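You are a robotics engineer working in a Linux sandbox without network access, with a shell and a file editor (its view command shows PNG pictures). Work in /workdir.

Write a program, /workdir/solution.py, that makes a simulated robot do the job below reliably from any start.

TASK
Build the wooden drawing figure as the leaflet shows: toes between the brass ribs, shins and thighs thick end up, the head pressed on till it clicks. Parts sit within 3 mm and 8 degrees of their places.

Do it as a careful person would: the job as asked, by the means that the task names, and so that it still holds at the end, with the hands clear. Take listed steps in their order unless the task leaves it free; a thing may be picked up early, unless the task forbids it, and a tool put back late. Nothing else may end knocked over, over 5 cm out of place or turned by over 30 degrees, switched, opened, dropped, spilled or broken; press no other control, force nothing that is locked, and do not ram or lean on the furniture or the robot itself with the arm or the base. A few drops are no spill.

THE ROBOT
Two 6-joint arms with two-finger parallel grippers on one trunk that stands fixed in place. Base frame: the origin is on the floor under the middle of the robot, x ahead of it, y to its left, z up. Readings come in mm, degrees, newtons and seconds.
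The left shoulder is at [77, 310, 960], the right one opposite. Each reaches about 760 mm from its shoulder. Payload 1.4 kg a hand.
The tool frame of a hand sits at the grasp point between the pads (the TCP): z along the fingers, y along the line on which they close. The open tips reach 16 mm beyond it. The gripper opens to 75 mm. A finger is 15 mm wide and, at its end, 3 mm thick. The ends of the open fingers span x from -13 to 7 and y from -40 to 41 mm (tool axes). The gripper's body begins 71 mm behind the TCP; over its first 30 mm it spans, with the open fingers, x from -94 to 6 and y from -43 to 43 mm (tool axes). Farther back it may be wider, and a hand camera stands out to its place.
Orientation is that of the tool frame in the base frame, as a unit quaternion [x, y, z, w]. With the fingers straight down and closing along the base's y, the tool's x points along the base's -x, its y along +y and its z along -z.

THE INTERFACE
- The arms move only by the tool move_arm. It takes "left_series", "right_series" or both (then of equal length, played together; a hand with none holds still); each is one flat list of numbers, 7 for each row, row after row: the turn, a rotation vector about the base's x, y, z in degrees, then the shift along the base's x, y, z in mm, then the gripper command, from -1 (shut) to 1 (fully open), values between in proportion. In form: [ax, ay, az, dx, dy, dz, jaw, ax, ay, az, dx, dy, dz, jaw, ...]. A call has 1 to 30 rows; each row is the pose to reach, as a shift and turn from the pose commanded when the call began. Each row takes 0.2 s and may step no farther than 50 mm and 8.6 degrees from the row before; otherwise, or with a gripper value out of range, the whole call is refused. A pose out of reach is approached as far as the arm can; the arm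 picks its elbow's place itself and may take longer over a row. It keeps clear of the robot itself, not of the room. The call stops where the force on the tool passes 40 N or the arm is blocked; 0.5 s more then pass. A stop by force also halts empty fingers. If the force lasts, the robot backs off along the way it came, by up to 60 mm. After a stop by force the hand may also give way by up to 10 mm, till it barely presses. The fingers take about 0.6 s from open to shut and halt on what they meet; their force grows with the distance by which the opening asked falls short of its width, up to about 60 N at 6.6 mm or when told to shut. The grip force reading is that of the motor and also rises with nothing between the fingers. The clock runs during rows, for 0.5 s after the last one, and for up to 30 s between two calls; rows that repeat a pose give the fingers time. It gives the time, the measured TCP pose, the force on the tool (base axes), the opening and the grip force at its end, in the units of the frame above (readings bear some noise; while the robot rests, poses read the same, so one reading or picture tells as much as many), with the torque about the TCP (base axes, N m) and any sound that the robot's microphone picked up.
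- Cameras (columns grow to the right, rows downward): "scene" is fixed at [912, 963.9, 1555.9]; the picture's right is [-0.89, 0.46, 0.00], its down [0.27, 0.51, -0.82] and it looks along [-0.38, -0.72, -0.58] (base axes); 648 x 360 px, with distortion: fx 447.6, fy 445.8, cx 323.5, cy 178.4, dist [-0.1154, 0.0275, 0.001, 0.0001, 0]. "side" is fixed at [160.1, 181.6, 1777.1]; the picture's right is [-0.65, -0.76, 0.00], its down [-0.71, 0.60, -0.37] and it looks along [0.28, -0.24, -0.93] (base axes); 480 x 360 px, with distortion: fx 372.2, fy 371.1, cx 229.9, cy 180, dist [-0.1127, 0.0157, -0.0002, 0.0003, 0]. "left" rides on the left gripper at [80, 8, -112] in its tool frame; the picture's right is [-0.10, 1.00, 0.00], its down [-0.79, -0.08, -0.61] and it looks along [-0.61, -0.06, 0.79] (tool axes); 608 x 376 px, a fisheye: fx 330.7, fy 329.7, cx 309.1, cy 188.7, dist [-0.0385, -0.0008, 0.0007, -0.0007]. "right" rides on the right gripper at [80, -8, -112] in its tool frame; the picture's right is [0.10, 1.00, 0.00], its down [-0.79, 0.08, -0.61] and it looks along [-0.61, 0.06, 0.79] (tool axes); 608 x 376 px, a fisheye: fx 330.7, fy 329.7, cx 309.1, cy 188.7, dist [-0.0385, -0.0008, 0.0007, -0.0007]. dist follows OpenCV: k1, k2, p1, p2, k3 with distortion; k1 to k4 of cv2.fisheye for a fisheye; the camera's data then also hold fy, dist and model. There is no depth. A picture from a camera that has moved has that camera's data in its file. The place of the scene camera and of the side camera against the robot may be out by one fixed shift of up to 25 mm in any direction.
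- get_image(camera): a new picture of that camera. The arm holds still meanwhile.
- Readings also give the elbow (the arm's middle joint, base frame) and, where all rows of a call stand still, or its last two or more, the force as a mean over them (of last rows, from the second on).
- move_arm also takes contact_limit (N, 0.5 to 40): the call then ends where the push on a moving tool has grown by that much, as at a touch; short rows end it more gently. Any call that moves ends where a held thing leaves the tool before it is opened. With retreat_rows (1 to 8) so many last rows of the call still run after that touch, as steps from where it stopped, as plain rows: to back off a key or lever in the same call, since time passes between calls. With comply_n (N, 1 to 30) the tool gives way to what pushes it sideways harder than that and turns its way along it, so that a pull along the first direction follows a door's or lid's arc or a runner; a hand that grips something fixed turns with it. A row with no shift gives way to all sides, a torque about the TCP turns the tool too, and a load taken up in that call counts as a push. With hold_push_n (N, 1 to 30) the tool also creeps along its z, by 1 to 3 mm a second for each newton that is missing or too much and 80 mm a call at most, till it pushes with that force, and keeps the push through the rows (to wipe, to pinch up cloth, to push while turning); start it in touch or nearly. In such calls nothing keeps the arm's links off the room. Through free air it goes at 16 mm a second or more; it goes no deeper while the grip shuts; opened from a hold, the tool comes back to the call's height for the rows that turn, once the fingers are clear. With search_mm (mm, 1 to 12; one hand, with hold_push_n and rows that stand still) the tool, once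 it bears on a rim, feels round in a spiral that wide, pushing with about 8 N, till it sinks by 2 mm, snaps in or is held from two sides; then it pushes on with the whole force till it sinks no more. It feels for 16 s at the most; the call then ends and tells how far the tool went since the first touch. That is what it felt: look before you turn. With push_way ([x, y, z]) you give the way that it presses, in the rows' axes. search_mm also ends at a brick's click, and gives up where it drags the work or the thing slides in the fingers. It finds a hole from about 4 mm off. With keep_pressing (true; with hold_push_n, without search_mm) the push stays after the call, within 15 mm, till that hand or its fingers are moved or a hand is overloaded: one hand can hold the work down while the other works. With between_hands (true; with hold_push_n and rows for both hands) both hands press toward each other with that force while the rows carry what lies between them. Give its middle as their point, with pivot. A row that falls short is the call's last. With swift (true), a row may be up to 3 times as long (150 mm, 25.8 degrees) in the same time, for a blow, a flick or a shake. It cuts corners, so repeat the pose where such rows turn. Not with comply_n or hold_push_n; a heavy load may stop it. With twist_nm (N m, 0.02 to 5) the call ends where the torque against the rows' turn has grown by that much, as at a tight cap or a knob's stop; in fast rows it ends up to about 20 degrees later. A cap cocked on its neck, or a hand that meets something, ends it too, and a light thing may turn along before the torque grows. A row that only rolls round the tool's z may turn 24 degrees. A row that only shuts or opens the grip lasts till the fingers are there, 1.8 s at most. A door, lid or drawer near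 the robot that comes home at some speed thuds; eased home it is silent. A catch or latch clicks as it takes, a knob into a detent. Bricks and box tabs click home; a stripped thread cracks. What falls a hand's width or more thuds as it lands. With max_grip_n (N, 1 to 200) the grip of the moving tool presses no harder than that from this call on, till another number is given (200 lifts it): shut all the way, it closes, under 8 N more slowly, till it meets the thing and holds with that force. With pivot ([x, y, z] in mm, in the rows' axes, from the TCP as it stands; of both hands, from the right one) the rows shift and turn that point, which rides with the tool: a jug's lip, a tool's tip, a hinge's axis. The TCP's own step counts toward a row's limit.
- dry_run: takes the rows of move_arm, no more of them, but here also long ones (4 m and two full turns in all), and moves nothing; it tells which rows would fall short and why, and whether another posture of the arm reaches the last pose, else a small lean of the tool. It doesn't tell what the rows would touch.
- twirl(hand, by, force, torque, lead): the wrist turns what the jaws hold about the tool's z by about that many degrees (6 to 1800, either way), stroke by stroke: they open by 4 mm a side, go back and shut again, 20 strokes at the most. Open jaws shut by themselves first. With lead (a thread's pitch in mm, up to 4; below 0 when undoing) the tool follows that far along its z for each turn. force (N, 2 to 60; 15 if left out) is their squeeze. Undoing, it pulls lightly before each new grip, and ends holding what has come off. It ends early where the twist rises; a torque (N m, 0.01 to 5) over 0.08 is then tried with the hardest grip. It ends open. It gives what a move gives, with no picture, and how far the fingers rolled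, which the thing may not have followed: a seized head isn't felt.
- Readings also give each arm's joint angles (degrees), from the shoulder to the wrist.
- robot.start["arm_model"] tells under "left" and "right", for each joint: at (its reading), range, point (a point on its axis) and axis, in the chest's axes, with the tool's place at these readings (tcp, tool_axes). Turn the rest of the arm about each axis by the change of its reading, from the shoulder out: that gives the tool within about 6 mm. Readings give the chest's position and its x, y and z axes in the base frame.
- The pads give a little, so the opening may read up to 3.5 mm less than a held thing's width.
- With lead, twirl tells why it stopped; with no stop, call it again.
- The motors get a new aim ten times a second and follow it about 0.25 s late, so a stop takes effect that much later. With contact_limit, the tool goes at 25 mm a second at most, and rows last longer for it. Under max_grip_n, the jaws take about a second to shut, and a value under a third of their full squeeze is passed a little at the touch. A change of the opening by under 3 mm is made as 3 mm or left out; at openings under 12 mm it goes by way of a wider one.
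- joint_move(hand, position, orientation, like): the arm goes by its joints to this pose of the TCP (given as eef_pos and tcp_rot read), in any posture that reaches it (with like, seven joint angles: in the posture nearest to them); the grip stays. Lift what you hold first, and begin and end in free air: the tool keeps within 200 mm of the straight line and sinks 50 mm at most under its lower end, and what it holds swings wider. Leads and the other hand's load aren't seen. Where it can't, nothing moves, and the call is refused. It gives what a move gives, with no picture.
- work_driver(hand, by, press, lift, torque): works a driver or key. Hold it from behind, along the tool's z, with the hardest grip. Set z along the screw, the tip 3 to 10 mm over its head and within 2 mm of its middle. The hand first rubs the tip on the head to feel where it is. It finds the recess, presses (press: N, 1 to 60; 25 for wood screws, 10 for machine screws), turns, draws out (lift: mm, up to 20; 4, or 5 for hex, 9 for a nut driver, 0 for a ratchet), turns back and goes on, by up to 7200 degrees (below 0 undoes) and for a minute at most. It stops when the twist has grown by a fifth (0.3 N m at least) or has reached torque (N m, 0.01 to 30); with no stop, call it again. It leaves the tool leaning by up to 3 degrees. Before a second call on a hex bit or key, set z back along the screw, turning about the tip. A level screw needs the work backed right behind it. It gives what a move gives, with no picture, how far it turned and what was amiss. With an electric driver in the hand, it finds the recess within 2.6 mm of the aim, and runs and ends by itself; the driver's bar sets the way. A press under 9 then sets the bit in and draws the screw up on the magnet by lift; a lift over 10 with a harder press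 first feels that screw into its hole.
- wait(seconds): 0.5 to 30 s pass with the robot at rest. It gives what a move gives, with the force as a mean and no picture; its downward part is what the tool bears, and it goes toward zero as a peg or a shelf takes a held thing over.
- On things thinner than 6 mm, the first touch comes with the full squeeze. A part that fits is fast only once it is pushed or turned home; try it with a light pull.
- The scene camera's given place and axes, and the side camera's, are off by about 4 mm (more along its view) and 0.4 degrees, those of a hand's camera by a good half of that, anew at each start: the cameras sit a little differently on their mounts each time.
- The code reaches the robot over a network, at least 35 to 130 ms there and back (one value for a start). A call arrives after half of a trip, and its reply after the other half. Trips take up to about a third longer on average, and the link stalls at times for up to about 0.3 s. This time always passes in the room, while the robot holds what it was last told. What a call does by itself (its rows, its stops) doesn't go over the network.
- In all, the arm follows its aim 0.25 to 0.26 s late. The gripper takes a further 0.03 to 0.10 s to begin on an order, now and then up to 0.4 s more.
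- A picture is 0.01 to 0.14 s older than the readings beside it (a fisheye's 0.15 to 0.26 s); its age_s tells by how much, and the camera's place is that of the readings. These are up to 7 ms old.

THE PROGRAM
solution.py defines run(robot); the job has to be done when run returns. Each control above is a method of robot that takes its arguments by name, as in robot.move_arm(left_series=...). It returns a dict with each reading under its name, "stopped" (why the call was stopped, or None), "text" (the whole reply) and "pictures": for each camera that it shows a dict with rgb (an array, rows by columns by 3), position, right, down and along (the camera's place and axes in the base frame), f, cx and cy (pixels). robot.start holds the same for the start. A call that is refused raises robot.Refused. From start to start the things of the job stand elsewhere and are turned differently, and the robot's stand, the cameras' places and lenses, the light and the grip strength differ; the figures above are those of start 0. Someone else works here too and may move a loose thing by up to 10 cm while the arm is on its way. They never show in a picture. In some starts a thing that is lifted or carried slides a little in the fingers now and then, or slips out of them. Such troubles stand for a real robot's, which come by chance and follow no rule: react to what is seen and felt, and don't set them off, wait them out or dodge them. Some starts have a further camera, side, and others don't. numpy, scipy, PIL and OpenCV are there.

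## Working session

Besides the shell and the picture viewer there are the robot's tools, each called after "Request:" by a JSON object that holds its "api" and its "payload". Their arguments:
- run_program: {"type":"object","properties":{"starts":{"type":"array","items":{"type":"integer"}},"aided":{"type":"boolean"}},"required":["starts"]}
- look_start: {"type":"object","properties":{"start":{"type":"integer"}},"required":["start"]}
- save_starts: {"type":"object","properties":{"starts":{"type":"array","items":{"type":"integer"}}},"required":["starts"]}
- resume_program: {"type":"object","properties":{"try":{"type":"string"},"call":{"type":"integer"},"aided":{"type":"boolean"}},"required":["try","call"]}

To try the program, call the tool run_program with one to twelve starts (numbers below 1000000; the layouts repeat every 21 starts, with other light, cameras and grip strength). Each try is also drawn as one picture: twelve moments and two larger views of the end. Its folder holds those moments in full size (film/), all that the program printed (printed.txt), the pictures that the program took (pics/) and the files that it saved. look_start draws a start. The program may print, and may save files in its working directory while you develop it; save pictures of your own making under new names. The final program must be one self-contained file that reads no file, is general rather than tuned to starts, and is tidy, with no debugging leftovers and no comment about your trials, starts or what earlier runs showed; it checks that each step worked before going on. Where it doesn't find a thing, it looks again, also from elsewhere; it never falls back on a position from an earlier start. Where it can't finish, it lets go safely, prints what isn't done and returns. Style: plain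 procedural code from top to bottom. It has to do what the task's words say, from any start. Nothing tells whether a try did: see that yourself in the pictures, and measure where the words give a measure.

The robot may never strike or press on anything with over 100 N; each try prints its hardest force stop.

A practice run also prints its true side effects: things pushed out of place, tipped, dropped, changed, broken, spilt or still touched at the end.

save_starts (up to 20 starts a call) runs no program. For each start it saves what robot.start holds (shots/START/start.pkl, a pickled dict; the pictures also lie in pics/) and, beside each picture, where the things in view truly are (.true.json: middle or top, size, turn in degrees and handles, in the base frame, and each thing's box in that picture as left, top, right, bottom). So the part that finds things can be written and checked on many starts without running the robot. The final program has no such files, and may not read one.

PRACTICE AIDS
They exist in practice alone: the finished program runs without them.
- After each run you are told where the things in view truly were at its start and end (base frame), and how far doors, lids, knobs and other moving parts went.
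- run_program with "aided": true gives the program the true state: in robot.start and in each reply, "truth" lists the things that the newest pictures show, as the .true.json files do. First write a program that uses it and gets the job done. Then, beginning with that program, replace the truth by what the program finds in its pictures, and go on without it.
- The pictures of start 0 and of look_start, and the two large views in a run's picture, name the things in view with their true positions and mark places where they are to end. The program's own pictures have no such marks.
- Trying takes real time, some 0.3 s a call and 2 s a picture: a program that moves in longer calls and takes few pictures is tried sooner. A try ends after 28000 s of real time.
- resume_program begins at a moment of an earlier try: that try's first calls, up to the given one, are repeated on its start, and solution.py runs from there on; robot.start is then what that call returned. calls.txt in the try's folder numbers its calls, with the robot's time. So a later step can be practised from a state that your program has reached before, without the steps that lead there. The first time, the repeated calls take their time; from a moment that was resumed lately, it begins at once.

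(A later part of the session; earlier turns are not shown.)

View /tmp/v.png

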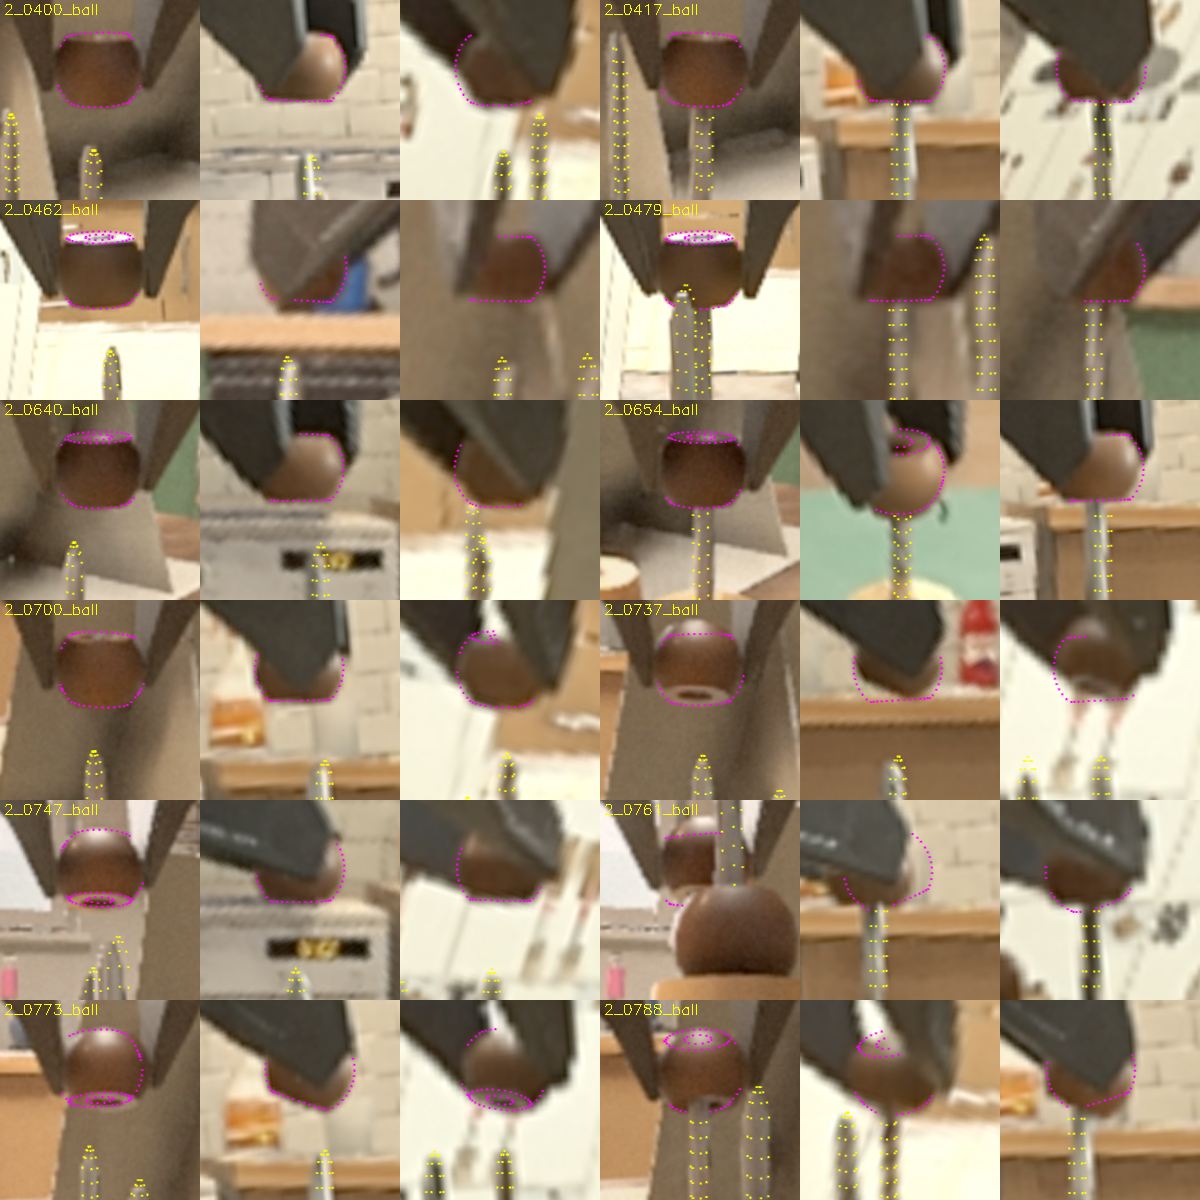

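```bash
cd /workdir && ls && wc -l src/*.py dev/*.py && cat src/a_geom.py src/b_arm.py
```

```text
__pycache__
cases
dev
pics
runs
shots
solution.py
src
start0
tab.py
tab2.py
trace.txt
   245 src/a_geom.py
   154 src/b_arm.py
   167 src/c_survey.py
    89 src/d_parts.py
   152 src/e_fit.py
   162 src/f_find.py
   234 src/g_plan.py
   155 src/h_look.py
   225 src/i_work.py
    18 dev/acc.py
    81 dev/ba.py
    59 dev/ba2.py
    53 dev/ba3.py
    30 dev/base.py
    20 dev/bench.py
    10 dev/cal.py
    21 dev/cam.py
    21 dev/det1.py
    66 dev/dims.py
    12 dev/dims2.py
    11 dev/dims3.py
    11 dev/expl.py
    16 dev/extract.py
    19 dev/fing.py
    38 dev/fing2.py
    39 dev/fing3.py
    33 dev/fing4.py
    61 dev/geo.py
    22 dev/geo2.py
    26 dev/geo2b.py
    23 dev/geo3.py
    16 dev/hold1.py
    27 dev/kin.py
     8 dev/mont.py
    45 dev/pick_survey.py
    19 dev/plan1.py
    27 dev/plan2.py
    77 dev/rep.py
    16 dev/servo.py
    19 dev/servo2.py
    18 dev/t1.py
    12 dev/t2.py
    24 dev/t3.py
    12 dev/t4.py
    21 dev/t_cap.py
    32 dev/t_dither.py
    25 dev/t_servo.py
    21 dev/t_servo2.py
    93 dev/tap.py
     5 dev/vs.py
  2790 total
from functools import cache
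from types import SimpleNamespace

import cv2
import numpy as np
from scipy import ndimage, sparse
from scipy.spatial import ConvexHull
from scipy.spatial.transform import Rotation


# ---------------------------------------------------------------- poses (4 x 4, mm and degrees)

UP = np.array([0.0, 0.0, 1.0])


def unit(v):
    return v / (np.linalg.norm(v, axis=-1, keepdims=True) + 1e-12)


def pose(place=(0, 0, 0), turn=(0, 0, 0)):
    """A pose from a place and a rotation vector; either may be a stack."""
    place, turn = np.broadcast_arrays(np.array(place, float), np.array(turn, float))
    T = np.zeros(place.shape[:-1] + (4, 4))
    T[..., :3, :3] = Rotation.from_rotvec(turn.reshape(-1, 3), degrees=True).as_matrix().reshape(T[..., :3, :3].shape)
    T[..., :3, 3] = place
    T[..., 3, 3] = 1
    return T


def spin(axis, angle):
    return pose(turn=np.multiply.outer(np.array(angle, float), np.eye(3)["xyz".index(axis)]))


def raised(T, height):
    return pose(np.multiply.outer(np.array(height, float), UP)) @ T


def turned_about(point, turn, shift=(0, 0, 0)):
    return pose(np.add(point, shift), turn) @ pose(np.negative(point))


def turn_of(T):
    return Rotation.from_matrix(T[..., :3, :3]).as_rotvec(degrees=True)


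def heading_of(T):
    return np.degrees(np.arctan2(T[..., 1, 0], T[..., 0, 0]))


def angle(a, b):
    return np.degrees(np.arccos(np.clip((unit(a) * unit(b)).sum(-1), -1, 1)))


def inv(T):
    return np.linalg.inv(T)


def carry(T, points):
    return np.asarray(points, float) @ np.swapaxes(T[..., :3, :3], -1, -2) + (T[..., :3, 3] if np.ndim(points) == 1 else T[..., None, :3, 3])


def norm(v):
    return np.linalg.norm(v, axis=-1)


# ---------------------------------------------------------------- shapes: unions of convex pieces

def lathe(*rings, at=(0, 0, 0), sides=16):
    """Corners of a turned piece; a ring is (z, radius) or (z, radius along x, radius along y)."""
    t = np.arange(sides) * 2 * np.pi / sides
    return np.vstack([np.c_[r[1] * np.cos(t), r[-1] * np.sin(t), np.full(sides, r[0])] for r in rings]) + at


def bead(radius, height, at=(0, 0, 0)):
    return lathe(*[(z + height / 2, np.sqrt(radius ** 2 - z * z)) for z in np.linspace(-height / 2, height / 2, 7)], at=at)


def box(xs, ys, zs):
    return np.array([(x, y, z) for x in xs for y in ys for z in zs], float)


def pin(x, half, foot, top):
    return np.vstack([box((x - half, x + half), (-half, half), (foot, top - 4)), box((x - 0.8, x + 0.8), (-0.8, 0.8), [top])])


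def shape(pieces, holes=(), step=2.0, crisp=True):
    """The faces' planes, and samples along the edges with the normals of their two faces. A hole is (x, z, radius);
    crisp: whether edges show between two faces that are both in sight."""
    edges, planes, volumes = [], [], []
    for corners in pieces:
        hull = ConvexHull(corners)
        volumes.append(hull.volume)
        planes.append(hull.equations[np.unique(hull.equations.round(3) + 0.0, axis=0, return_index=True)[1]])
        for face, side in np.argwhere(hull.neighbors > np.arange(len(hull.neighbors))[:, None]):
            n1, n2 = hull.equations[[face, hull.neighbors[face, side]], :3]
            a, b = corners[np.delete(hull.simplices[face], side)]
            count = int(np.ceil(norm(b - a) / step)) if n1 @ n2 < 0.9999 else 0
            edges += [np.r_[a + (b - a) * (k + 0.5) / count, (b - a) / count, n1, n2] for k in range(count)]
    corners = np.vstack(pieces)
    middle = np.average([(piece.min(0) + piece.max(0)) / 2 for piece in pieces], 0, volumes)
    form = SimpleNamespace(planes=np.vstack(planes), first=np.cumsum([0] + [len(p) for p in planes[:-1]]), corners=corners,
                           bounds=(corners.min(0), corners.max(0)), pieces=pieces, holes=holes, middle=middle, radius=norm(corners - middle).max())
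    edges = np.array(edges)
    form.cloud = edges[np.unique(np.round(edges[:, :3] / (1.3 * step)), axis=0, return_index=True)[1], :3]
    for n1, n2 in ((slice(6, 9), slice(9, 12)), (slice(9, 12), slice(6, 9))):
        beside = edges[:, :3] + 0.1 * edges[:, n1] - 0.4 * unit(edges[:, n2] - edges[:, n1] * (edges[:, n1] * edges[:, n2]).sum(1)[:, None])
        edges = edges[distance_to(form, beside) > 0]
    sharp = list(crisp & ((edges[:, 6:9] * edges[:, 9:12]).sum(1) < 0.8))
    for x, z, radius in holes:
        ring, side = lathe((z, radius), at=(x, 0, 0), sides=12), 1 if z else -1
        edges = np.vstack([edges] + [np.r_[(a + b) / 2, b - a, side * UP, side * UP] for a, b in zip(ring, np.roll(ring, 1, 0))])
        sharp += [True] * len(ring)
    form.points, form.along, form.n1, form.n2, form.sharp = *np.split(edges, 4, axis=1), np.array(sharp)
    return form


def distance_to(form, points):
    """Signed distance of points (in the shape's frame) from the shape; a little short off its edges."""
    height = points @ form.planes[:, :3].T + form.planes[:, 3]
    return np.maximum.reduceat(height, form.first, axis=-1).min(-1)


def hidden_by(form, points, eye, margin):
    """Which points (in the shape's frame) the shape, grown by margin, hides from the eye."""
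    normals, offsets = form.planes[:, :3], form.planes[:, 3] - margin
    a = points @ normals.T + offsets
    b = eye @ normals.T + offsets - a
    t = -a / np.where(np.abs(b) < 1e-9, 1e-9, b)
    enter = np.maximum.reduceat(np.where(b < 0, t, 0), form.first, axis=1)
    leave = np.minimum.reduceat(np.where(b < 0, 1, t), form.first, axis=1)
    return (np.maximum(enter, 0) < np.minimum(leave, 1)).any(1)


# ---------------------------------------------------------------- cameras and edge fitting

def through_lens(view, points):
    x, y, z = np.moveaxis(points, -1, 0)
    r = np.sqrt(x * x + y * y) + 1e-9
    t = np.minimum(np.arctan2(r, z), 1.5)
    (k1, k2, k3, k4), (fx, fy), (cx, cy), square = list(view.dist), view.f.tolist(), view.centre.tolist(), t * t
    s = t * (1 + square * (k1 + square * (k2 + square * (k3 + square * k4)))) / r
    return np.stack([x * s * fx + cx, y * s * fy + cy], -1)


def project(view, points):
    return through_lens(view, (points - view.T[:3, 3]) @ view.T[:3, :3])


def bearings(view, pixels):
    m = (pixels - view.centre) / view.f
    r = norm(m) + 1e-9
    t, k = r, view.dist
    for _ in range(8):
        t = r / (1 + t ** 2 * (k[0] + t ** 2 * (k[1] + t ** 2 * (k[2] + t ** 2 * k[3]))))
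    return np.concatenate([m * (np.sin(t) / r)[..., None], np.cos(t)[..., None]], -1)


def sample(image, pixels):
    count = pixels.size // 2
    padded = np.zeros((count // 512 + 1, 512, 2), np.float32)
    padded.reshape(-1, 2)[:count] = pixels.reshape(-1, 2)
    values = cv2.remap(image, padded, None, cv2.INTER_LINEAR)
    return values.reshape(padded.size // 2, -1)[:count].reshape(pixels.shape[:-1] + image.shape[2:])


def tones(rgb):
    """Log brightness and two log colour ratios, so that exposure and colour cast only add a constant."""
    logs = np.log(cv2.GaussianBlur(rgb.astype(np.float32), (0, 0), 0.7) + 25)
    return cv2.transform(logs, np.array([[0.33, 0.34, 0.33], [1.3, -1.3, 0], [0.65, 0.65, -1.3]]))


def edges_seen(form, eye):
    ray = eye - form.points
    f1, f2 = (ray * form.n1).sum(1), (ray * form.n2).sum(1)
    chosen = np.flatnonzero((f1 * f2 < 0) | form.sharp & (np.minimum(f1, f2) > 0.15 * norm(eye - form.middle)))
    return chosen[~hidden_by(form, form.points[chosen], eye, -0.25)] if len(form.first) > 1 else chosen


def in_sight(points, eyes, blockers):
    """Which points are seen from their eyes. A blocker is a shape, its pose and a margin."""
    eyes, shown = np.broadcast_to(eyes, points.shape), np.ones(len(points), bool)
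    middles, way = np.array([carry(T, form.middle) for form, T, _ in blockers]).reshape(-1, 1, 3), eyes - points
    misses = norm(points + way * np.clip(((middles - points) * way).sum(-1) / (way * way).sum(1), 0, 1)[..., None] - middles)
    for (form, T, margin), miss in zip(blockers, misses):
        near = shown & (miss < form.radius + margin)
        if near.any():
            shown[near] = ~hidden_by(form, carry(inv(T), points[near]), carry(inv(T), eyes[near]), margin)
    return shown


def outline(form, T, view, blockers=()):
    """The edge samples that a view shows: points, pixels, normals in the picture and lengths in pixels."""
    chosen = edges_seen(form, carry(inv(T), view.T[:3, 3]))
    points = carry(T, form.points[chosen])
    pixels = project(view, points)
    along = project(view, points + form.along[chosen] @ T[:3, :3].T) - pixels
    shown = (norm(along) > 0.3) & (pixels > 4).all(1) & (pixels < np.array(view.tones.shape[1::-1]) - 5).all(1)
    shown[shown] = in_sight(points[shown], view.T[:3, 3], blockers)
    return points[shown], pixels[shown], unit(along[shown, ::-1] * (1, -1)), norm(along)[shown]


def edge_profiles(view, pixels, normals, reach):
    """Edge strength along each normal, at half-pixel steps."""
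    steps = np.arange(-2 * reach - 1, 2 * reach + 2) / 2
    line = pixels[:, None] + steps[:, None] * normals[:, None]
    sideways = normals[:, None, ::-1] * (1, -1)
    colours = sum(sample(view.tones, line + k * sideways) for k in (-1, 0, 1)) / 3
    return steps[1:-1], norm(colours[:, 2:] - colours[:, :-2])


def nearest_edges(view, pixels, normals, spread):
    """Offset along the normal, and weight, of the likeliest edge near each sample."""
    steps, strength = edge_profiles(view, pixels, normals, int(2 * spread + 1.5))
    before, here, after = strength[:, :-2], strength[:, 1:-1], strength[:, 2:]
    offsets = steps[1:-1] + 0.25 * np.clip((after - before) / np.maximum(2 * here - before - after, 1e-6), -1, 1)
    weights = ((here >= before) & (here > after)) * here ** 2 / (here ** 2 + 0.06 ** 2) * np.exp(-0.5 * (offsets / spread) ** 2)
    best = (np.arange(len(pixels)), weights.argmax(1))
    return offsets[best], weights[best]


def edge_field(shades):
    """Edges as complex numbers of twice their normal's angle, near 1 in size where they are clear."""
    slope = cv2.Sobel(shades, -1, 1, 0, scale=0.125) + 1j * cv2.Sobel(shades, -1, 0, 1, scale=0.125)
    power = cv2.dilate((np.abs(slope) ** 2).sum(2), np.ones((5, 5)))
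    field = (slope ** 2).sum(2) / (power + 0.025 ** 2)
    return np.dstack([field.real, field.imag]).astype(np.float32)


def edge_match(field, pixels, normals):
    nx, ny = np.moveaxis(normals, -1, 0)
    values = sample(field, pixels)
    return values[..., 0] * (nx * nx - ny * ny) + values[..., 1] * 2 * nx * ny


def pixel_rates(view, points, normals):
    """Pixels along each normal for a millimetre of shift along x, y and z."""
    return ((project(view, points + 0.01 * np.eye(3)[:, None]) - project(view, points)) * normals).sum(-1).T / 0.01


def blurred(image, sigma):
    return cv2.GaussianBlur(image, (0, 0), sigma)


def lattice(*axes):
    return np.stack(np.meshgrid(*axes, indexing="ij"), -1).reshape(-1, len(axes))


# ---------------------------------------------------------------- the arms: kinematics and servo

CHAIN = [((0, 0, 0), "z"), ((20, 0, 0), "y"), ((0, 0, 264), "y"), ((-60, 0, 245), "y"), ((0, 0, 73.9), "x"), ((0, 0, 0), "z")]
TOOL = np.array([44, 0, 166.0])
LIMITS = np.array([(-148, -88, 2, -88, -88, -118), (148, 118, 175, 88, 88, 118)])
FRICTION = np.array([0.17, 0.38, 0.58, 0.78, 0.45, 0.35])  # degrees by which a joint trails its aim
DRAG, SAG = np.array([0, 0.055, 0, 0, 0, 0]), np.array([0, -0.02, 0, 0, 0, 0])  # what each N m of load adds to that: either way, and one way
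PLAY = np.array([0.12, 0, 0, 0, 0.08, 0.04])  # degrees of backlash that the motors don't read
NEAR_ENOUGH = np.array([0.07, 0.05, 0.08, 0.1, 0.2, 0.5])  # degrees of error for which a joint isn't moved
FLEX = np.array([0, 0.04, 0.03, 0.39, 0.75, 0])  # degrees for each N m of load


def links(arm, q):
    """The frame after each joint, then the tool's."""
    frames = [arm.base]
    for k, (offset, axis) in enumerate(CHAIN):
        frames.append(frames[-1] @ pose(offset) @ spin(axis, q[..., k]))
    return frames[1:] + [frames[-1] @ pose(TOOL)]


def tool(arm, q):
    return links(arm, q)[-1]


def joints_for(arm, T):
    """Joint angles for tool poses; NaN beyond the arm's length."""
    T = inv(arm.base) @ T
    x, y, z = np.moveaxis(carry(T, -TOOL), -1, 0)
    heading = np.degrees(np.arctan2(y, x))
    R = spin("z", -heading) @ T
    pitch = np.arctan2(-R[..., 0, 2], -R[..., 2, 2]) + np.pi
    out, up = np.hypot(x, y) - CHAIN[1][0][0] - CHAIN[4][0][2] * np.sin(pitch), z - CHAIN[4][0][2] * np.cos(pitch)
    upper, fore, crank = CHAIN[2][0][2], norm(CHAIN[3][0]), np.arctan2(-CHAIN[3][0][0], CHAIN[3][0][2])
    cosine = (out ** 2 + up ** 2 - upper ** 2 - fore ** 2) / (2 * upper * fore)
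    elbow = np.arccos(np.where(np.abs(cosine) < 1, cosine, np.nan))
    shoulder = np.arctan2(out, up) - np.arctan2(fore * np.sin(elbow), upper + fore * np.cos(elbow))
    rest = [shoulder, elbow + crank, pitch - shoulder - elbow - crank, -np.arcsin(np.clip(R[..., 1, 2], -1, 1)), np.arctan2(R[..., 1, 0], R[..., 1, 1])]
    return np.stack([heading, *np.degrees(rest)], -1)


def levers(frames, point):
    """For each joint: how a degree of it moves the point (mm) and turns the tool (degrees)."""
    axes = np.stack([F[..., :3, "xyz".index(axis)] for F, (_, axis) in zip(frames, CHAIN)], -2)
    origins = np.stack([F[..., :3, 3] for F in frames[:6]], -2)
    return np.concatenate([np.cross(axes, point[..., None, :] - origins) * np.pi / 180, axes], -1)


def loads(arm, q):
    """The torque of the arm's own weight on each joint, in N m."""
    frames = links(arm, q)
    masses = [(1, (0, 0, 132), 1.2), (2, (-30, 0, 122), 1.0), (3, (0, 0, 40), 0.85), (5, (0, 0, 66), 0.9)]
    return sum(-0.562 * kg * levers(frames, carry(frames[k], at))[..., 2] * (np.arange(6) <= k) for k, at, kg in masses)


def bend(arm, q):
    """True joint angles less those read, at the angles read."""
    return arm.offsets + arm.flex * loads(arm, q)


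def as_read(arm, q):
    return q - bend(arm, q - bend(arm, q))


def joints_now(arm):
    return arm.read + bend(arm, arm.read) - PLAY * arm.way


def hand_pose(arm):
    return tool(arm, joints_now(arm))


def freedom(arm, q):
    """Degrees left to the nearest joint limit; negative out of reach."""
    aim = q - arm.offsets
    room = np.minimum(aim - LIMITS[0], LIMITS[1] - aim).min(-1)
    return np.nan_to_num(np.minimum(room, aim[..., 2] - 30), nan=-99)


def take_readings(arm, reply):
    T = pose(reply[arm.name + "_eef_pos"], Rotation.from_quat(reply[arm.name + "_tcp_rot"]).as_rotvec(degrees=True))
    arm.read, arm.width, arm.reply = joints_for(arm.nominal, T), reply[arm.name + "_width"], reply


def camera_mount(side):
    T = np.eye(4)
    T[:3, :3] = Rotation.from_matrix([[-0.0974 * side, -0.7871, -0.6091], [0.9952, -0.077 * side, -0.0596 * side], [0, -0.612, 0.7908]]).as_matrix()
    T[:3, 3] = 79.6, 7.6 * side, -112
    return T


def new_arm(robot, name):
    side = 1 if name == "left" else -1
    chest = pose(robot.start["chest position"], Rotation.from_matrix(np.transpose(robot.start["chest axes"])).as_rotvec(degrees=True))
    arm = SimpleNamespace(robot=robot, name=name, side=side, base=chest @ pose((*robot.start["arm_model"][name]["point"][0][:2], 0)),
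                          offsets=np.zeros(6), flex=FLEX, way=np.zeros(6), surplus=np.zeros(6), friction=np.array([FRICTION, FRICTION]),
                          opening=75.0, held=None, way_out=0, astray=False, mount=camera_mount(side))
    arm.nominal = SimpleNamespace(base=arm.base)
    take_readings(arm, robot.start)
    arm.aim = arm.read
    return arm


def in_steps(arm, path, pace, turn=6):
    """The joint path, divided so that no step moves the tool farther than pace or turns it by more than turn."""
    steps = [path[0]]
    for a, b in zip(path, path[1:]):
        poses = tool(arm, np.linspace(a, b, 9))
        size = np.maximum(norm(np.diff(poses[:, :3, 3], axis=0)) / pace, norm(turn_of(poses[1:] @ inv(poses[:-1]))) / turn).max()
        steps += list(np.linspace(a, b, int(8 * size) + 2)[1:])
    return np.array(steps)


def send(arm, aims, **options):
    """Plays joint aims as rows. Tells whether all were played."""
    aims = in_steps(arm.nominal, [arm.aim, *aims], 46, 8)[1:]
    for first in range(0, len(aims), 30):
        start, poses = tool(arm.nominal, arm.aim), tool(arm.nominal, aims[first:first + 30])
        rows = np.c_[turn_of(poses @ inv(start)), poses[:, :3, 3] - start[:3, 3], np.full(len(poses), arm.opening / 37.5 - 1)]
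        take_readings(arm, arm.robot.move_arm(**{arm.name + "_series": rows.ravel().tolist()}, **options))
        if arm.reply["stopped"] or "short by" in arm.reply["text"]:
            arm.aim, arm.astray = arm.read, True
            return False
        arm.aim = aims[first:first + 30][-1]
    return True


def regain_aim(arm):
    """After a stop the commanded pose is only roughly known: commands a known one."""
    arm.aim, T = arm.read, tool(arm.nominal, arm.read)
    take_readings(arm, arm.robot.joint_move(hand=arm.name, position=T[:3, 3].tolist(), orientation=Rotation.from_matrix(T[:3, :3]).as_quat().tolist(),
                                            like=arm.reply[arm.name + "_joint angles"]))
    arm.astray = False


def trail(arm, way, load):
    return way * (np.where(way > 0, *arm.friction) + DRAG * np.abs(load)) + SAG * load


def follow(arm, path, pace=32, **options):
    """Moves through true joint angles, leading each joint by its friction; slow moves learn what that is. Tells whether the arm got there."""
    path, aims, before = in_steps(arm, [joints_now(arm), *path], pace), [], arm.read
    resting = np.ptp(path, axis=0) < NEAR_ENOUGH
    for change, wanted, load in zip(np.diff(path, axis=0) * ~resting, as_read(arm, path[1:]), loads(arm, path[1:])):
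        way = np.where(np.abs(change) > 0.015, np.sign(change), arm.way)
        arm.way, arm.surplus = way, arm.surplus * (way == arm.way) * np.exp(-np.abs(change) / 6)
        lead = trail(arm, way, load) + arm.surplus
        aims += [wanted + PLAY * way + lead] if aims else [before + 0.7 * lead, wanted + PLAY * way + lead]
    done = send(arm, np.where(resting, arm.aim, aims + aims[-1:] * 2), **options)
    surplus = np.clip(arm.aim - arm.read - trail(arm, way, load), -0.5, 0.5) * (done and pace <= 10)
    lesson = 0.15 * surplus * (way * (arm.read - before) > 0.15)
    arm.friction, arm.surplus = arm.friction + way * lesson * [way > 0, way < 0], surplus - lesson
    return done
```

```bash
cd /workdir && cat src/c_survey.py src/d_parts.py
```

```text
# ---------------------------------------------------------------- the hand's shape, pictures and self-calibration

def finger(side):
    stations = [box(xs, (0, side * thick), [z]) for z, xs, thick in [(16, (-4.5, 6), 2.3), (0, (-18, 6.3), 5.3), (-25, (-37, 6), 13), (-60, (-89, 8.5), 26)]]
    return shape([np.vstack(stations[:3]), np.vstack(stations[2:])], step=3, crisp=False)


FINGERS = {side: finger(side) for side in (-1, 1)}
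PALM = shape([box((-100, 9), (-48, 48), (-90, -58)), lathe((-190, 32), (-90, 32), at=(-44, 0, 0), sides=8)], step=6)
CAMERA = shape([box((70, 98), (-22, 22), (-134, -100)), box((-15, 70), (-15, 15), (-132, -113))], step=6)
FINGER_RIM = np.array([(-34.9, 0, -28.7), (-22.7, 0, -8.7), (-11.4, 0, 7.3), (-3.7, 0, 14.8), (4.7, 0.3, 16),
                       (5.7, 2.6, 17), (5.7, 5.3, 3.3), (5.7, 7.2, -8.7), (5.7, 13.5, -24.7)])


def hand_solids(T, opening):
    return [(FINGERS[side], T @ pose((0, side * opening / 2, 0))) for side in (-1, 1)] + [(PALM, T)]


def photograph(arm):
    take_readings(arm, arm.robot.wait(seconds=0.5))
    picture = arm.robot.get_image(camera=arm.name)["pictures"][arm.name]
    T = tool(arm.nominal, arm.read)
    T[:3, :3] = Rotation.from_matrix(np.transpose([picture[k] for k in ("right", "down", "along")])).as_matrix() @ camera_mount(arm.side)[:3, :3].T
    shades = tones(picture["rgb"])
    view = SimpleNamespace(arm=arm, read=joints_for(arm.nominal, T), slack=-PLAY * arm.way, width=arm.width, rgb=picture["rgb"], tones=shades, edges=edge_field(shades),
                           fields={}, known=[], other_hand=[], f=np.array([picture["f"], picture["fy"]]), centre=np.array([picture["cx"], picture["cy"]]), dist=picture["dist"])
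    place_view(view)
    view.free = open_pixels(view)
    return view


def place_view(view, jitter=0):
    view.joints = view.read + bend(view.arm, view.read) + view.slack + jitter
    view.hand = tool(view.arm, view.joints)
    view.T = view.hand @ view.arm.mount


def open_pixels(view):
    """The mask of the pixels that the camera's own hand leaves free."""
    height, width = view.rgb.shape[:2]
    pixels = np.stack(np.meshgrid(np.arange(1.5, width, 4), np.arange(1.5, height, 4)), -1)
    far = carry(view.arm.mount, 400 * bearings(view, pixels).reshape(-1, 3))
    hidden = (norm(pixels - view.centre) > 325).ravel()
    for form, T in hand_solids(np.eye(4), view.width):
        hidden |= hidden_by(form, carry(inv(T), far), carry(inv(T), view.arm.mount[:3, 3]), 3)
    return cv2.resize(np.uint8(~hidden).reshape(pixels.shape[:2]), (width, height), interpolation=cv2.INTER_NEAREST)


def find_mount(arm, views):
    """Shifts the camera on the hand till the fingers' outline lies where its pictures show it."""
    lens = SimpleNamespace(T=arm.mount, f=views[0].f, centre=views[0].centre, dist=views[0].dist)
    rim = np.vstack([np.linspace(a, b, 7)[1:-1] for a, b in zip(FINGER_RIM, FINGER_RIM[1:])]) + (0, views[0].width / 2, 0)
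    rim, along = [np.vstack([v, v * (1, -1, 1)]) for v in (rim, np.repeat(unit(np.diff(FINGER_RIM, axis=0)), 5, 0))]
    normals = unit((project(lens, rim + along) - project(lens, rim))[:, ::-1] * (1, -1))
    shifts = lattice(*[np.arange(-12, 12.1, 0.75)] * 3)
    field = blurred(np.mean([view.edges for view in views], 0), 1.5)
    shift = shifts[edge_match(field, project(lens, rim + shifts[:, None]), normals).sum(1).argmax()]
    for spread in (2, 1.5, 1, 1):
        offsets, weights = np.median([nearest_edges(view, project(lens, rim + shift), normals, spread) for view in views], 0)
        rates = pixel_rates(lens, rim + shift, normals)
        shift = shift + np.linalg.solve(rates.T * weights @ rates, rates.T * weights @ offsets)
    arm.mount = pose(-shift) @ arm.mount


def matches(a, b):
    likeness = a.marks @ b.marks.T
    i, j = np.arange(len(likeness)), likeness.argmax(1)
    second, best = np.sqrt(2.00001 - 2 * np.partition(likeness, -2, axis=1)[:, -2:]).T
    across = unit(np.cross(b.T[:3, 3] - a.T[:3, 3], a.rays @ a.T[:3, :3].T))
    good = (likeness.argmax(0)[j] == i) & (best < 0.8 * second) & (np.abs((across * (b.rays[j] @ b.T[:3, :3].T)).sum(1)) < 0.2)
    i, j = i[good], j[good]
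    agreed = cv2.findEssentialMat(a.rays[i, :2] / a.rays[i, 2:], b.rays[j, :2] / b.rays[j, 2:], np.eye(3), cv2.RANSAC, 0.99, 0.004)[1] if len(i) > 15 else None
    return np.c_[i, j][agreed.ravel() > 0] if agreed is not None and agreed.sum() >= 15 else np.zeros((0, 2), int)


def landmarks(views):
    """Features seen in three views or more. For each sighting: the view, the landmark and the ray."""
    for view in views:
        spots, marks = cv2.SIFT_create(contrastThreshold=0.015).detectAndCompute(cv2.cvtColor(view.rgb, cv2.COLOR_RGB2GRAY), view.free)
        view.marks, view.rays = np.sqrt(marks / marks.sum(1, keepdims=True)), bearings(view, np.array([spot.pt for spot in spots]) - 0.25)
    first = np.cumsum([0] + [len(view.rays) for view in views])
    pairs = np.vstack([matches(a, b) + first[[m, n]] for m, a in enumerate(views) for n, b in enumerate(views[:m]) if a.T[:3, 2] @ b.T[:3, 2] > 0.5])
    track = sparse.csgraph.connected_components(sparse.coo_matrix((np.ones(len(pairs)), pairs.T), shape=(first[-1],) * 2), directed=False)[1]
    seen_in = np.repeat(np.arange(len(views)), np.diff(first))
    count = np.bincount(track)
    good = ((count >= 3) & (count == np.bincount(np.unique(np.c_[track, seen_in], axis=0)[:, 0])))[track]
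    return seen_in[good], np.unique(track[good], return_inverse=True)[1], np.vstack([view.rays for view in views])[good]


def blocks(values, columns):
    return sparse.bsr_matrix((values, columns, np.arange(len(values) + 1))).tocsr()


def summed(values, groups):
    total = np.zeros((groups.max() + 1,) + values.shape[1:])
    np.add.at(total, groups, values)
    return total


def calibrate(arms, views):
    """Bundle adjustment of the joints' offsets and flex, the cameras' aim and the shoulders' places. Gives the error left, in pixels."""
    for arm in arms:
        find_mount(arm, [view for view in views if view.arm is arm])
    for view in views:
        view.free = open_pixels(view)
    seen_in, mark, rays = landmarks(views)
    fixings = [(arm.base, arm.mount) for arm in arms]
    spread = np.r_[np.tile(np.r_[1, 1, 3, 3, 3, 3, 0.3 * FLEX + 1e-4, 0.25, 0.25, 0.25, 8, 8, 8], 2), np.full(6 * len(views), 0.05)]
    x, places = np.zeros(len(spread)), None
    for turn in range(20):
        for arm, (base, mount), own in zip(arms, fixings, x[:36].reshape(2, 18)):
            arm.offsets, arm.flex, arm.mount, arm.base = own[:6], FLEX + own[6:12], pose(turn=own[12:15]) @ mount, pose(own[15:]) @ base
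        rates = np.zeros((len(views), 6, len(x)))
        for k, view in enumerate(views):
            place_view(view, x[36 + 6 * k:42 + 6 * k])
            twists, axes = levers(links(view.arm, view.joints), view.T[:3, 3]), view.hand[:3, :3].T
            swings = np.c_[np.cross(axes, view.T[:3, 3] - view.hand[:3, 3]) * np.pi / 180, axes]
            own = 18 * (view.arm is arms[1])
            rates[k, :, own:own + 18] = np.vstack([twists, twists * loads(view.arm, view.read)[:, None], swings, np.eye(3, 6)]).T
            rates[k, :, 36 + 6 * k:42 + 6 * k] = twists.T
        rates = rates.reshape(-1, len(x))
        cameras = np.array([view.T for view in views])[seen_in]
        eyes, seen = cameras[:, :3, 3], (cameras[:, :3, :3] @ rays[..., None])[..., 0]
        if places is None:
            across = 1.0001 * np.eye(3) - seen[:, :, None] * seen[:, None]
            places = np.linalg.solve(summed(across, mark), summed(across @ (eyes + 1000 * seen)[..., None], mark))[..., 0]
        way, far = unit(places[mark] - eyes), norm(places[mark] - eyes)
        errors = norm(way - seen) * views[0].f[0]
        weights = 800 / np.hypot(1, errors / max(0.7, 25 * 0.65 ** turn))
        by_place = (np.eye(3) - way[:, :, None] * way[:, None]) * (weights / far)[:, None, None]
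        by_camera = np.concatenate([-by_place, np.cross(np.eye(3), seen[:, None]) * np.radians(weights)[:, None, None]], 2)
        A, B, misfit = blocks(by_place, mark), blocks(by_camera, seen_in), ((way - seen) * weights[:, None]).ravel()
        slack = blocks(np.linalg.inv(summed(by_place @ by_place + np.eye(3) * 10 / far[:, None, None] ** 2, mark)), np.arange(len(places)))
        B.resize(A.shape[0], len(rates))
        shared = B.T @ A @ slack
        normal = rates.T @ (B.T @ B - shared @ (A.T @ B)).toarray() @ rates + np.diag(spread ** -2)
        change = -np.linalg.solve(normal, rates.T @ (B.T @ misfit - shared @ (A.T @ misfit)) + x / spread ** 2)
        x = x + change
        places = places - (slack @ (A.T @ (misfit + B @ (rates @ change)))).reshape(-1, 3)
    return np.median(errors)


HOME = np.array([50, 0, 100, 70, 0, 0.0])
SURVEY = np.array([(34, 6, 104, 54, 34, 61), (-5, 9, 98, 52, 13, 12), (-21, 13, 101, 37, 42, 52), (-33, 9, 109, 14, 8, 9),
                   (-32, -34, 130, 63, -2, -23), (-26, -16, 121, 64, 1, -24), (-25, 11, 102, 66, -24, 101), (-35, 44, 40, 74, 11, 49),
                   (-24, 48, 37, 79, -1, 7), (-17, 43, 39, 82, 10, 50), (19, 44, 40, 83, -2, 66), (26, 36, 53, 76, 6, 101),
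                   (63, 9, 97, 79, 34, 83), (60, 8, 96, 78, 16, 62)])


def for_side(arm, q):
    """A posture of the left arm, mirrored for the right one."""
    return q * np.array([arm.side, 1, 1, 1, arm.side, arm.side])


def survey(arms):
    """Pictures of the whole table from well above it, with both hands."""
    views = []
    for arm in arms:
        follow(arm, [for_side(arm, HOME)])
    for arm in arms:
        for q in SURVEY:
            follow(arm, [for_side(arm, q)])
            views.append(photograph(arm))
        follow(arm, [for_side(arm, HOME)])
    return views


# ---------------------------------------------------------------- the kit's shapes; origins at the bottom of the bore, z along it

def bores(*heights, radius=2.8, xs=(0,)):
    return [(x, z, radius) for z in heights for x in xs]


def limb(*rings):
    """A round piece whose rings (z, x of the middle, radii) need not share an axis."""
    return np.vstack([lathe((z, *radii), at=(x, 0, 0), sides=12) for z, x, *radii in rings])


FORMS = {
    "foot": shape([lathe((0, 9), (11.8, 8.5), (15.5, 7.1)),
                   np.vstack([box((-8, 8), [-4], (0, 12.8)), box((-8.8, 8.8), [-27], (0, 8.8)), box((-4.9, 4.9), [-36.3], (0, 5.3))])], bores(0, 15.5)),
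    "shin": shape([lathe((0, 5.8), (15, 7.5), (30.6, 8.7), (41, 8.0))], bores(0, 41)),
    "ball": shape([bead(9, 12.8)], bores(0, 12.8), step=1.5),
    "thigh": shape([lathe((0, 7.8), (20, 11.1), (39, 13.2), (54, 11.7))], bores(0, 54)),
    "pelvis": shape([lathe((0, 28.5, 13), (6.7, 31.3, 14.8), (17.7, 29.2, 13.2), (27.6, 21.3, 9.1), sides=24), pin(0, 2.4, 27, 102)], bores(0, xs=(-18, 18))),
    "waist": shape([bead(13, 16)], bores(0, 16, radius=3.8)),
    "chest": shape([lathe((0, 17.2, 10.6), (16.8, 25.8, 14.8), (29, 28, 16.2), (40.7, 26.8, 15.4), (48.2, 15.3, 8.6), sides=24), lathe((48, 6.1), (58, 6.1)),
                    box((-45.2, 45.2), (-6.4, 6.4), (25.1, 29.7)), pin(-41, 2.4, 29, 46.8), pin(41, 2.4, 29, 46.8)], bores(0, 58, radius=3.6)),
    "arm": shape([bead(10.8, 14.7), limb((10.5, 14.8, 4.9), (4.6, 14.9, 8.4), (-8.5, 17.6, 8.1), (-45, 25.2, 5.8)), bead(6, 10, at=(25.4, 0, -55)),
                  limb((-54, 25.4, 5.5), (-60, 25.5, 6.6), (-82.3, 26.5, 3.8)), limb((-82, 26.5, 3), (-95, 26.6, 3.2, 7), (-103, 26.3, 1.2, 3.1))], bores(14.7, radius=3.6)),
    "head": shape([lathe((0, 7.2), (5, 10.4), (12, 12.5), (20, 13.4), (27, 12.2), (32, 10.2), (36, 4))], bores(0, radius=3.8)),
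    "stand": shape([lathe((0, 64.8), (14.7, 64.8), (17.5, 62.3), sides=48)] + [lathe((17, 1.6), (172, 1.6), (175, 0.4), at=(x, 0, 0), sides=6) for x in (-18, 18)]
                   + [box((x - 1, x + 1), (-29, -16), (17, 20)) for x in (-28.8, -6.6, 6.6, 28.8)], step=3),
    "holder": shape([box((-7.7, 7.7), (-7.7, 7.7), (0, 109)), box((-24, 24), (-7.2, 7.2), (108.4, 117))], step=3),
    "mat": shape([box((-125, 125), (-110, 110), (0, 9))], step=6),
    "peg": shape([lathe((0, 1.6), (10, 1.6), sides=6)]),
    "leaflet": shape([box((-92, 92), (-210, 210), (0, 3)), np.vstack([box((-92, -89), (-210, 210), [0]), box((47, 50), (-210, 210), [262])])]
                     + [np.vstack([box((-89, 81), (y - 1.5, y + 1.5), [2]), box([14], (y - 1.5, y + 1.5), [197])]) for y in (-125, 125)], step=8),
}
ON_RACK = [spin("z", yaw) @ pose((20, 0, 117)) @ spin("y", 4) for yaw in (0, 180)]
FORMS["rack"] = shape(FORMS["holder"].pieces + [carry(T, piece) for T in ON_RACK for piece in FORMS["arm"].pieces], step=3)
FORMS["ribs"] = shape(FORMS["stand"].pieces[3:])
ROUND = ("shin", "ball", "thigh", "waist", "head")
UPRIGHT, OVER = (0, 0, 0), (180, 0, 0)
RESTS = {"foot": [UPRIGHT, (0, 90, 0), (0, -90, 0), (30, 0, 0), (-30, 0, 0)], "shin": [UPRIGHT, (86, 0, 0), OVER], "ball": [UPRIGHT, (90, 0, 0)],
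         "thigh": [UPRIGHT, (83, 0, 0), OVER], "pelvis": [UPRIGHT, (97, 0, 0)], "waist": [UPRIGHT, (45, 0, 0), (90, 0, 0)], "chest": [UPRIGHT, (88, 0, 0)],
         "arm": [(90, 0, 0), (-90, 0, 0)], "head": [UPRIGHT, (86, 0, 0)], "rack": [UPRIGHT]}


def seats(kind, base, height, top, *places):
    """A step of the leaflet: the part, what it goes on, its poses there, and how far the rod or pin stands above them."""
    return [SimpleNamespace(kind=kind, base=base, T=raised(T, height), lift=top - height) for T in places or [np.eye(4)]]


RODS, SHOULDERS = pose([(-18, 0, 0), (18, 0, 0)]), spin("z", [0, 180]) @ pose((41, 0, 0))
STEPS = [seats("foot", "stand", 17.5, 175, *RODS), seats("shin", "stand", 33, 175, *RODS), seats("ball", "stand", 74, 175, *RODS),
         seats("thigh", "stand", 86.8, 175, *RODS), seats("ball", "stand", 140.8, 175, *RODS), seats("pelvis", "stand", 153.6, 175),
         seats("waist", "pelvis", 27.6, 102), seats("chest", "pelvis", 43.6, 102), seats("arm", "chest", 29.7, 46.8, *SHOULDERS),
         seats("head", "chest", 58, 68)]
HOVER, RISE, SLACK = 14, 40, 12  # mm: above a rod's tip, above a hold, and between the open fingers and a part
KIT = [seat.kind for step in STEPS for seat in step]


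def thing(kind, T):
    return SimpleNamespace(kind=kind, form=FORMS[kind], T=T, margin=0.3, views=None, seat=None, rise=RISE)


def middle(item):
    return carry(item.T, item.form.middle)


def levelled(T, point):
    """The pose, turned about a point till its z is up."""
    return turned_about(point, unit(np.cross(T[:3, 2], UP)) * angle(T[:3, 2], UP)) @ T


def base_of(world, seat):
    return next(item for item in [world.stand] + world.built if item.kind == seat.base)


def seat_pose(world, seat):
    """The pose of a part in its seat, straight below the tip of what it goes on."""
    tip = base_of(world, seat).T @ raised(seat.T, seat.lift)
    return raised(levelled(tip, tip[:3, 3]), -seat.lift)


def open_seats(world):
    """The empty seats of the first step that isn't done."""
    empty = [[seat for seat in step if all(item.seat is not seat for item in world.built)] for step in STEPS]
    return next(filter(None, empty), [])


def in_hands(world):
    return [arm.held for arm in world.arms if arm.held]
```

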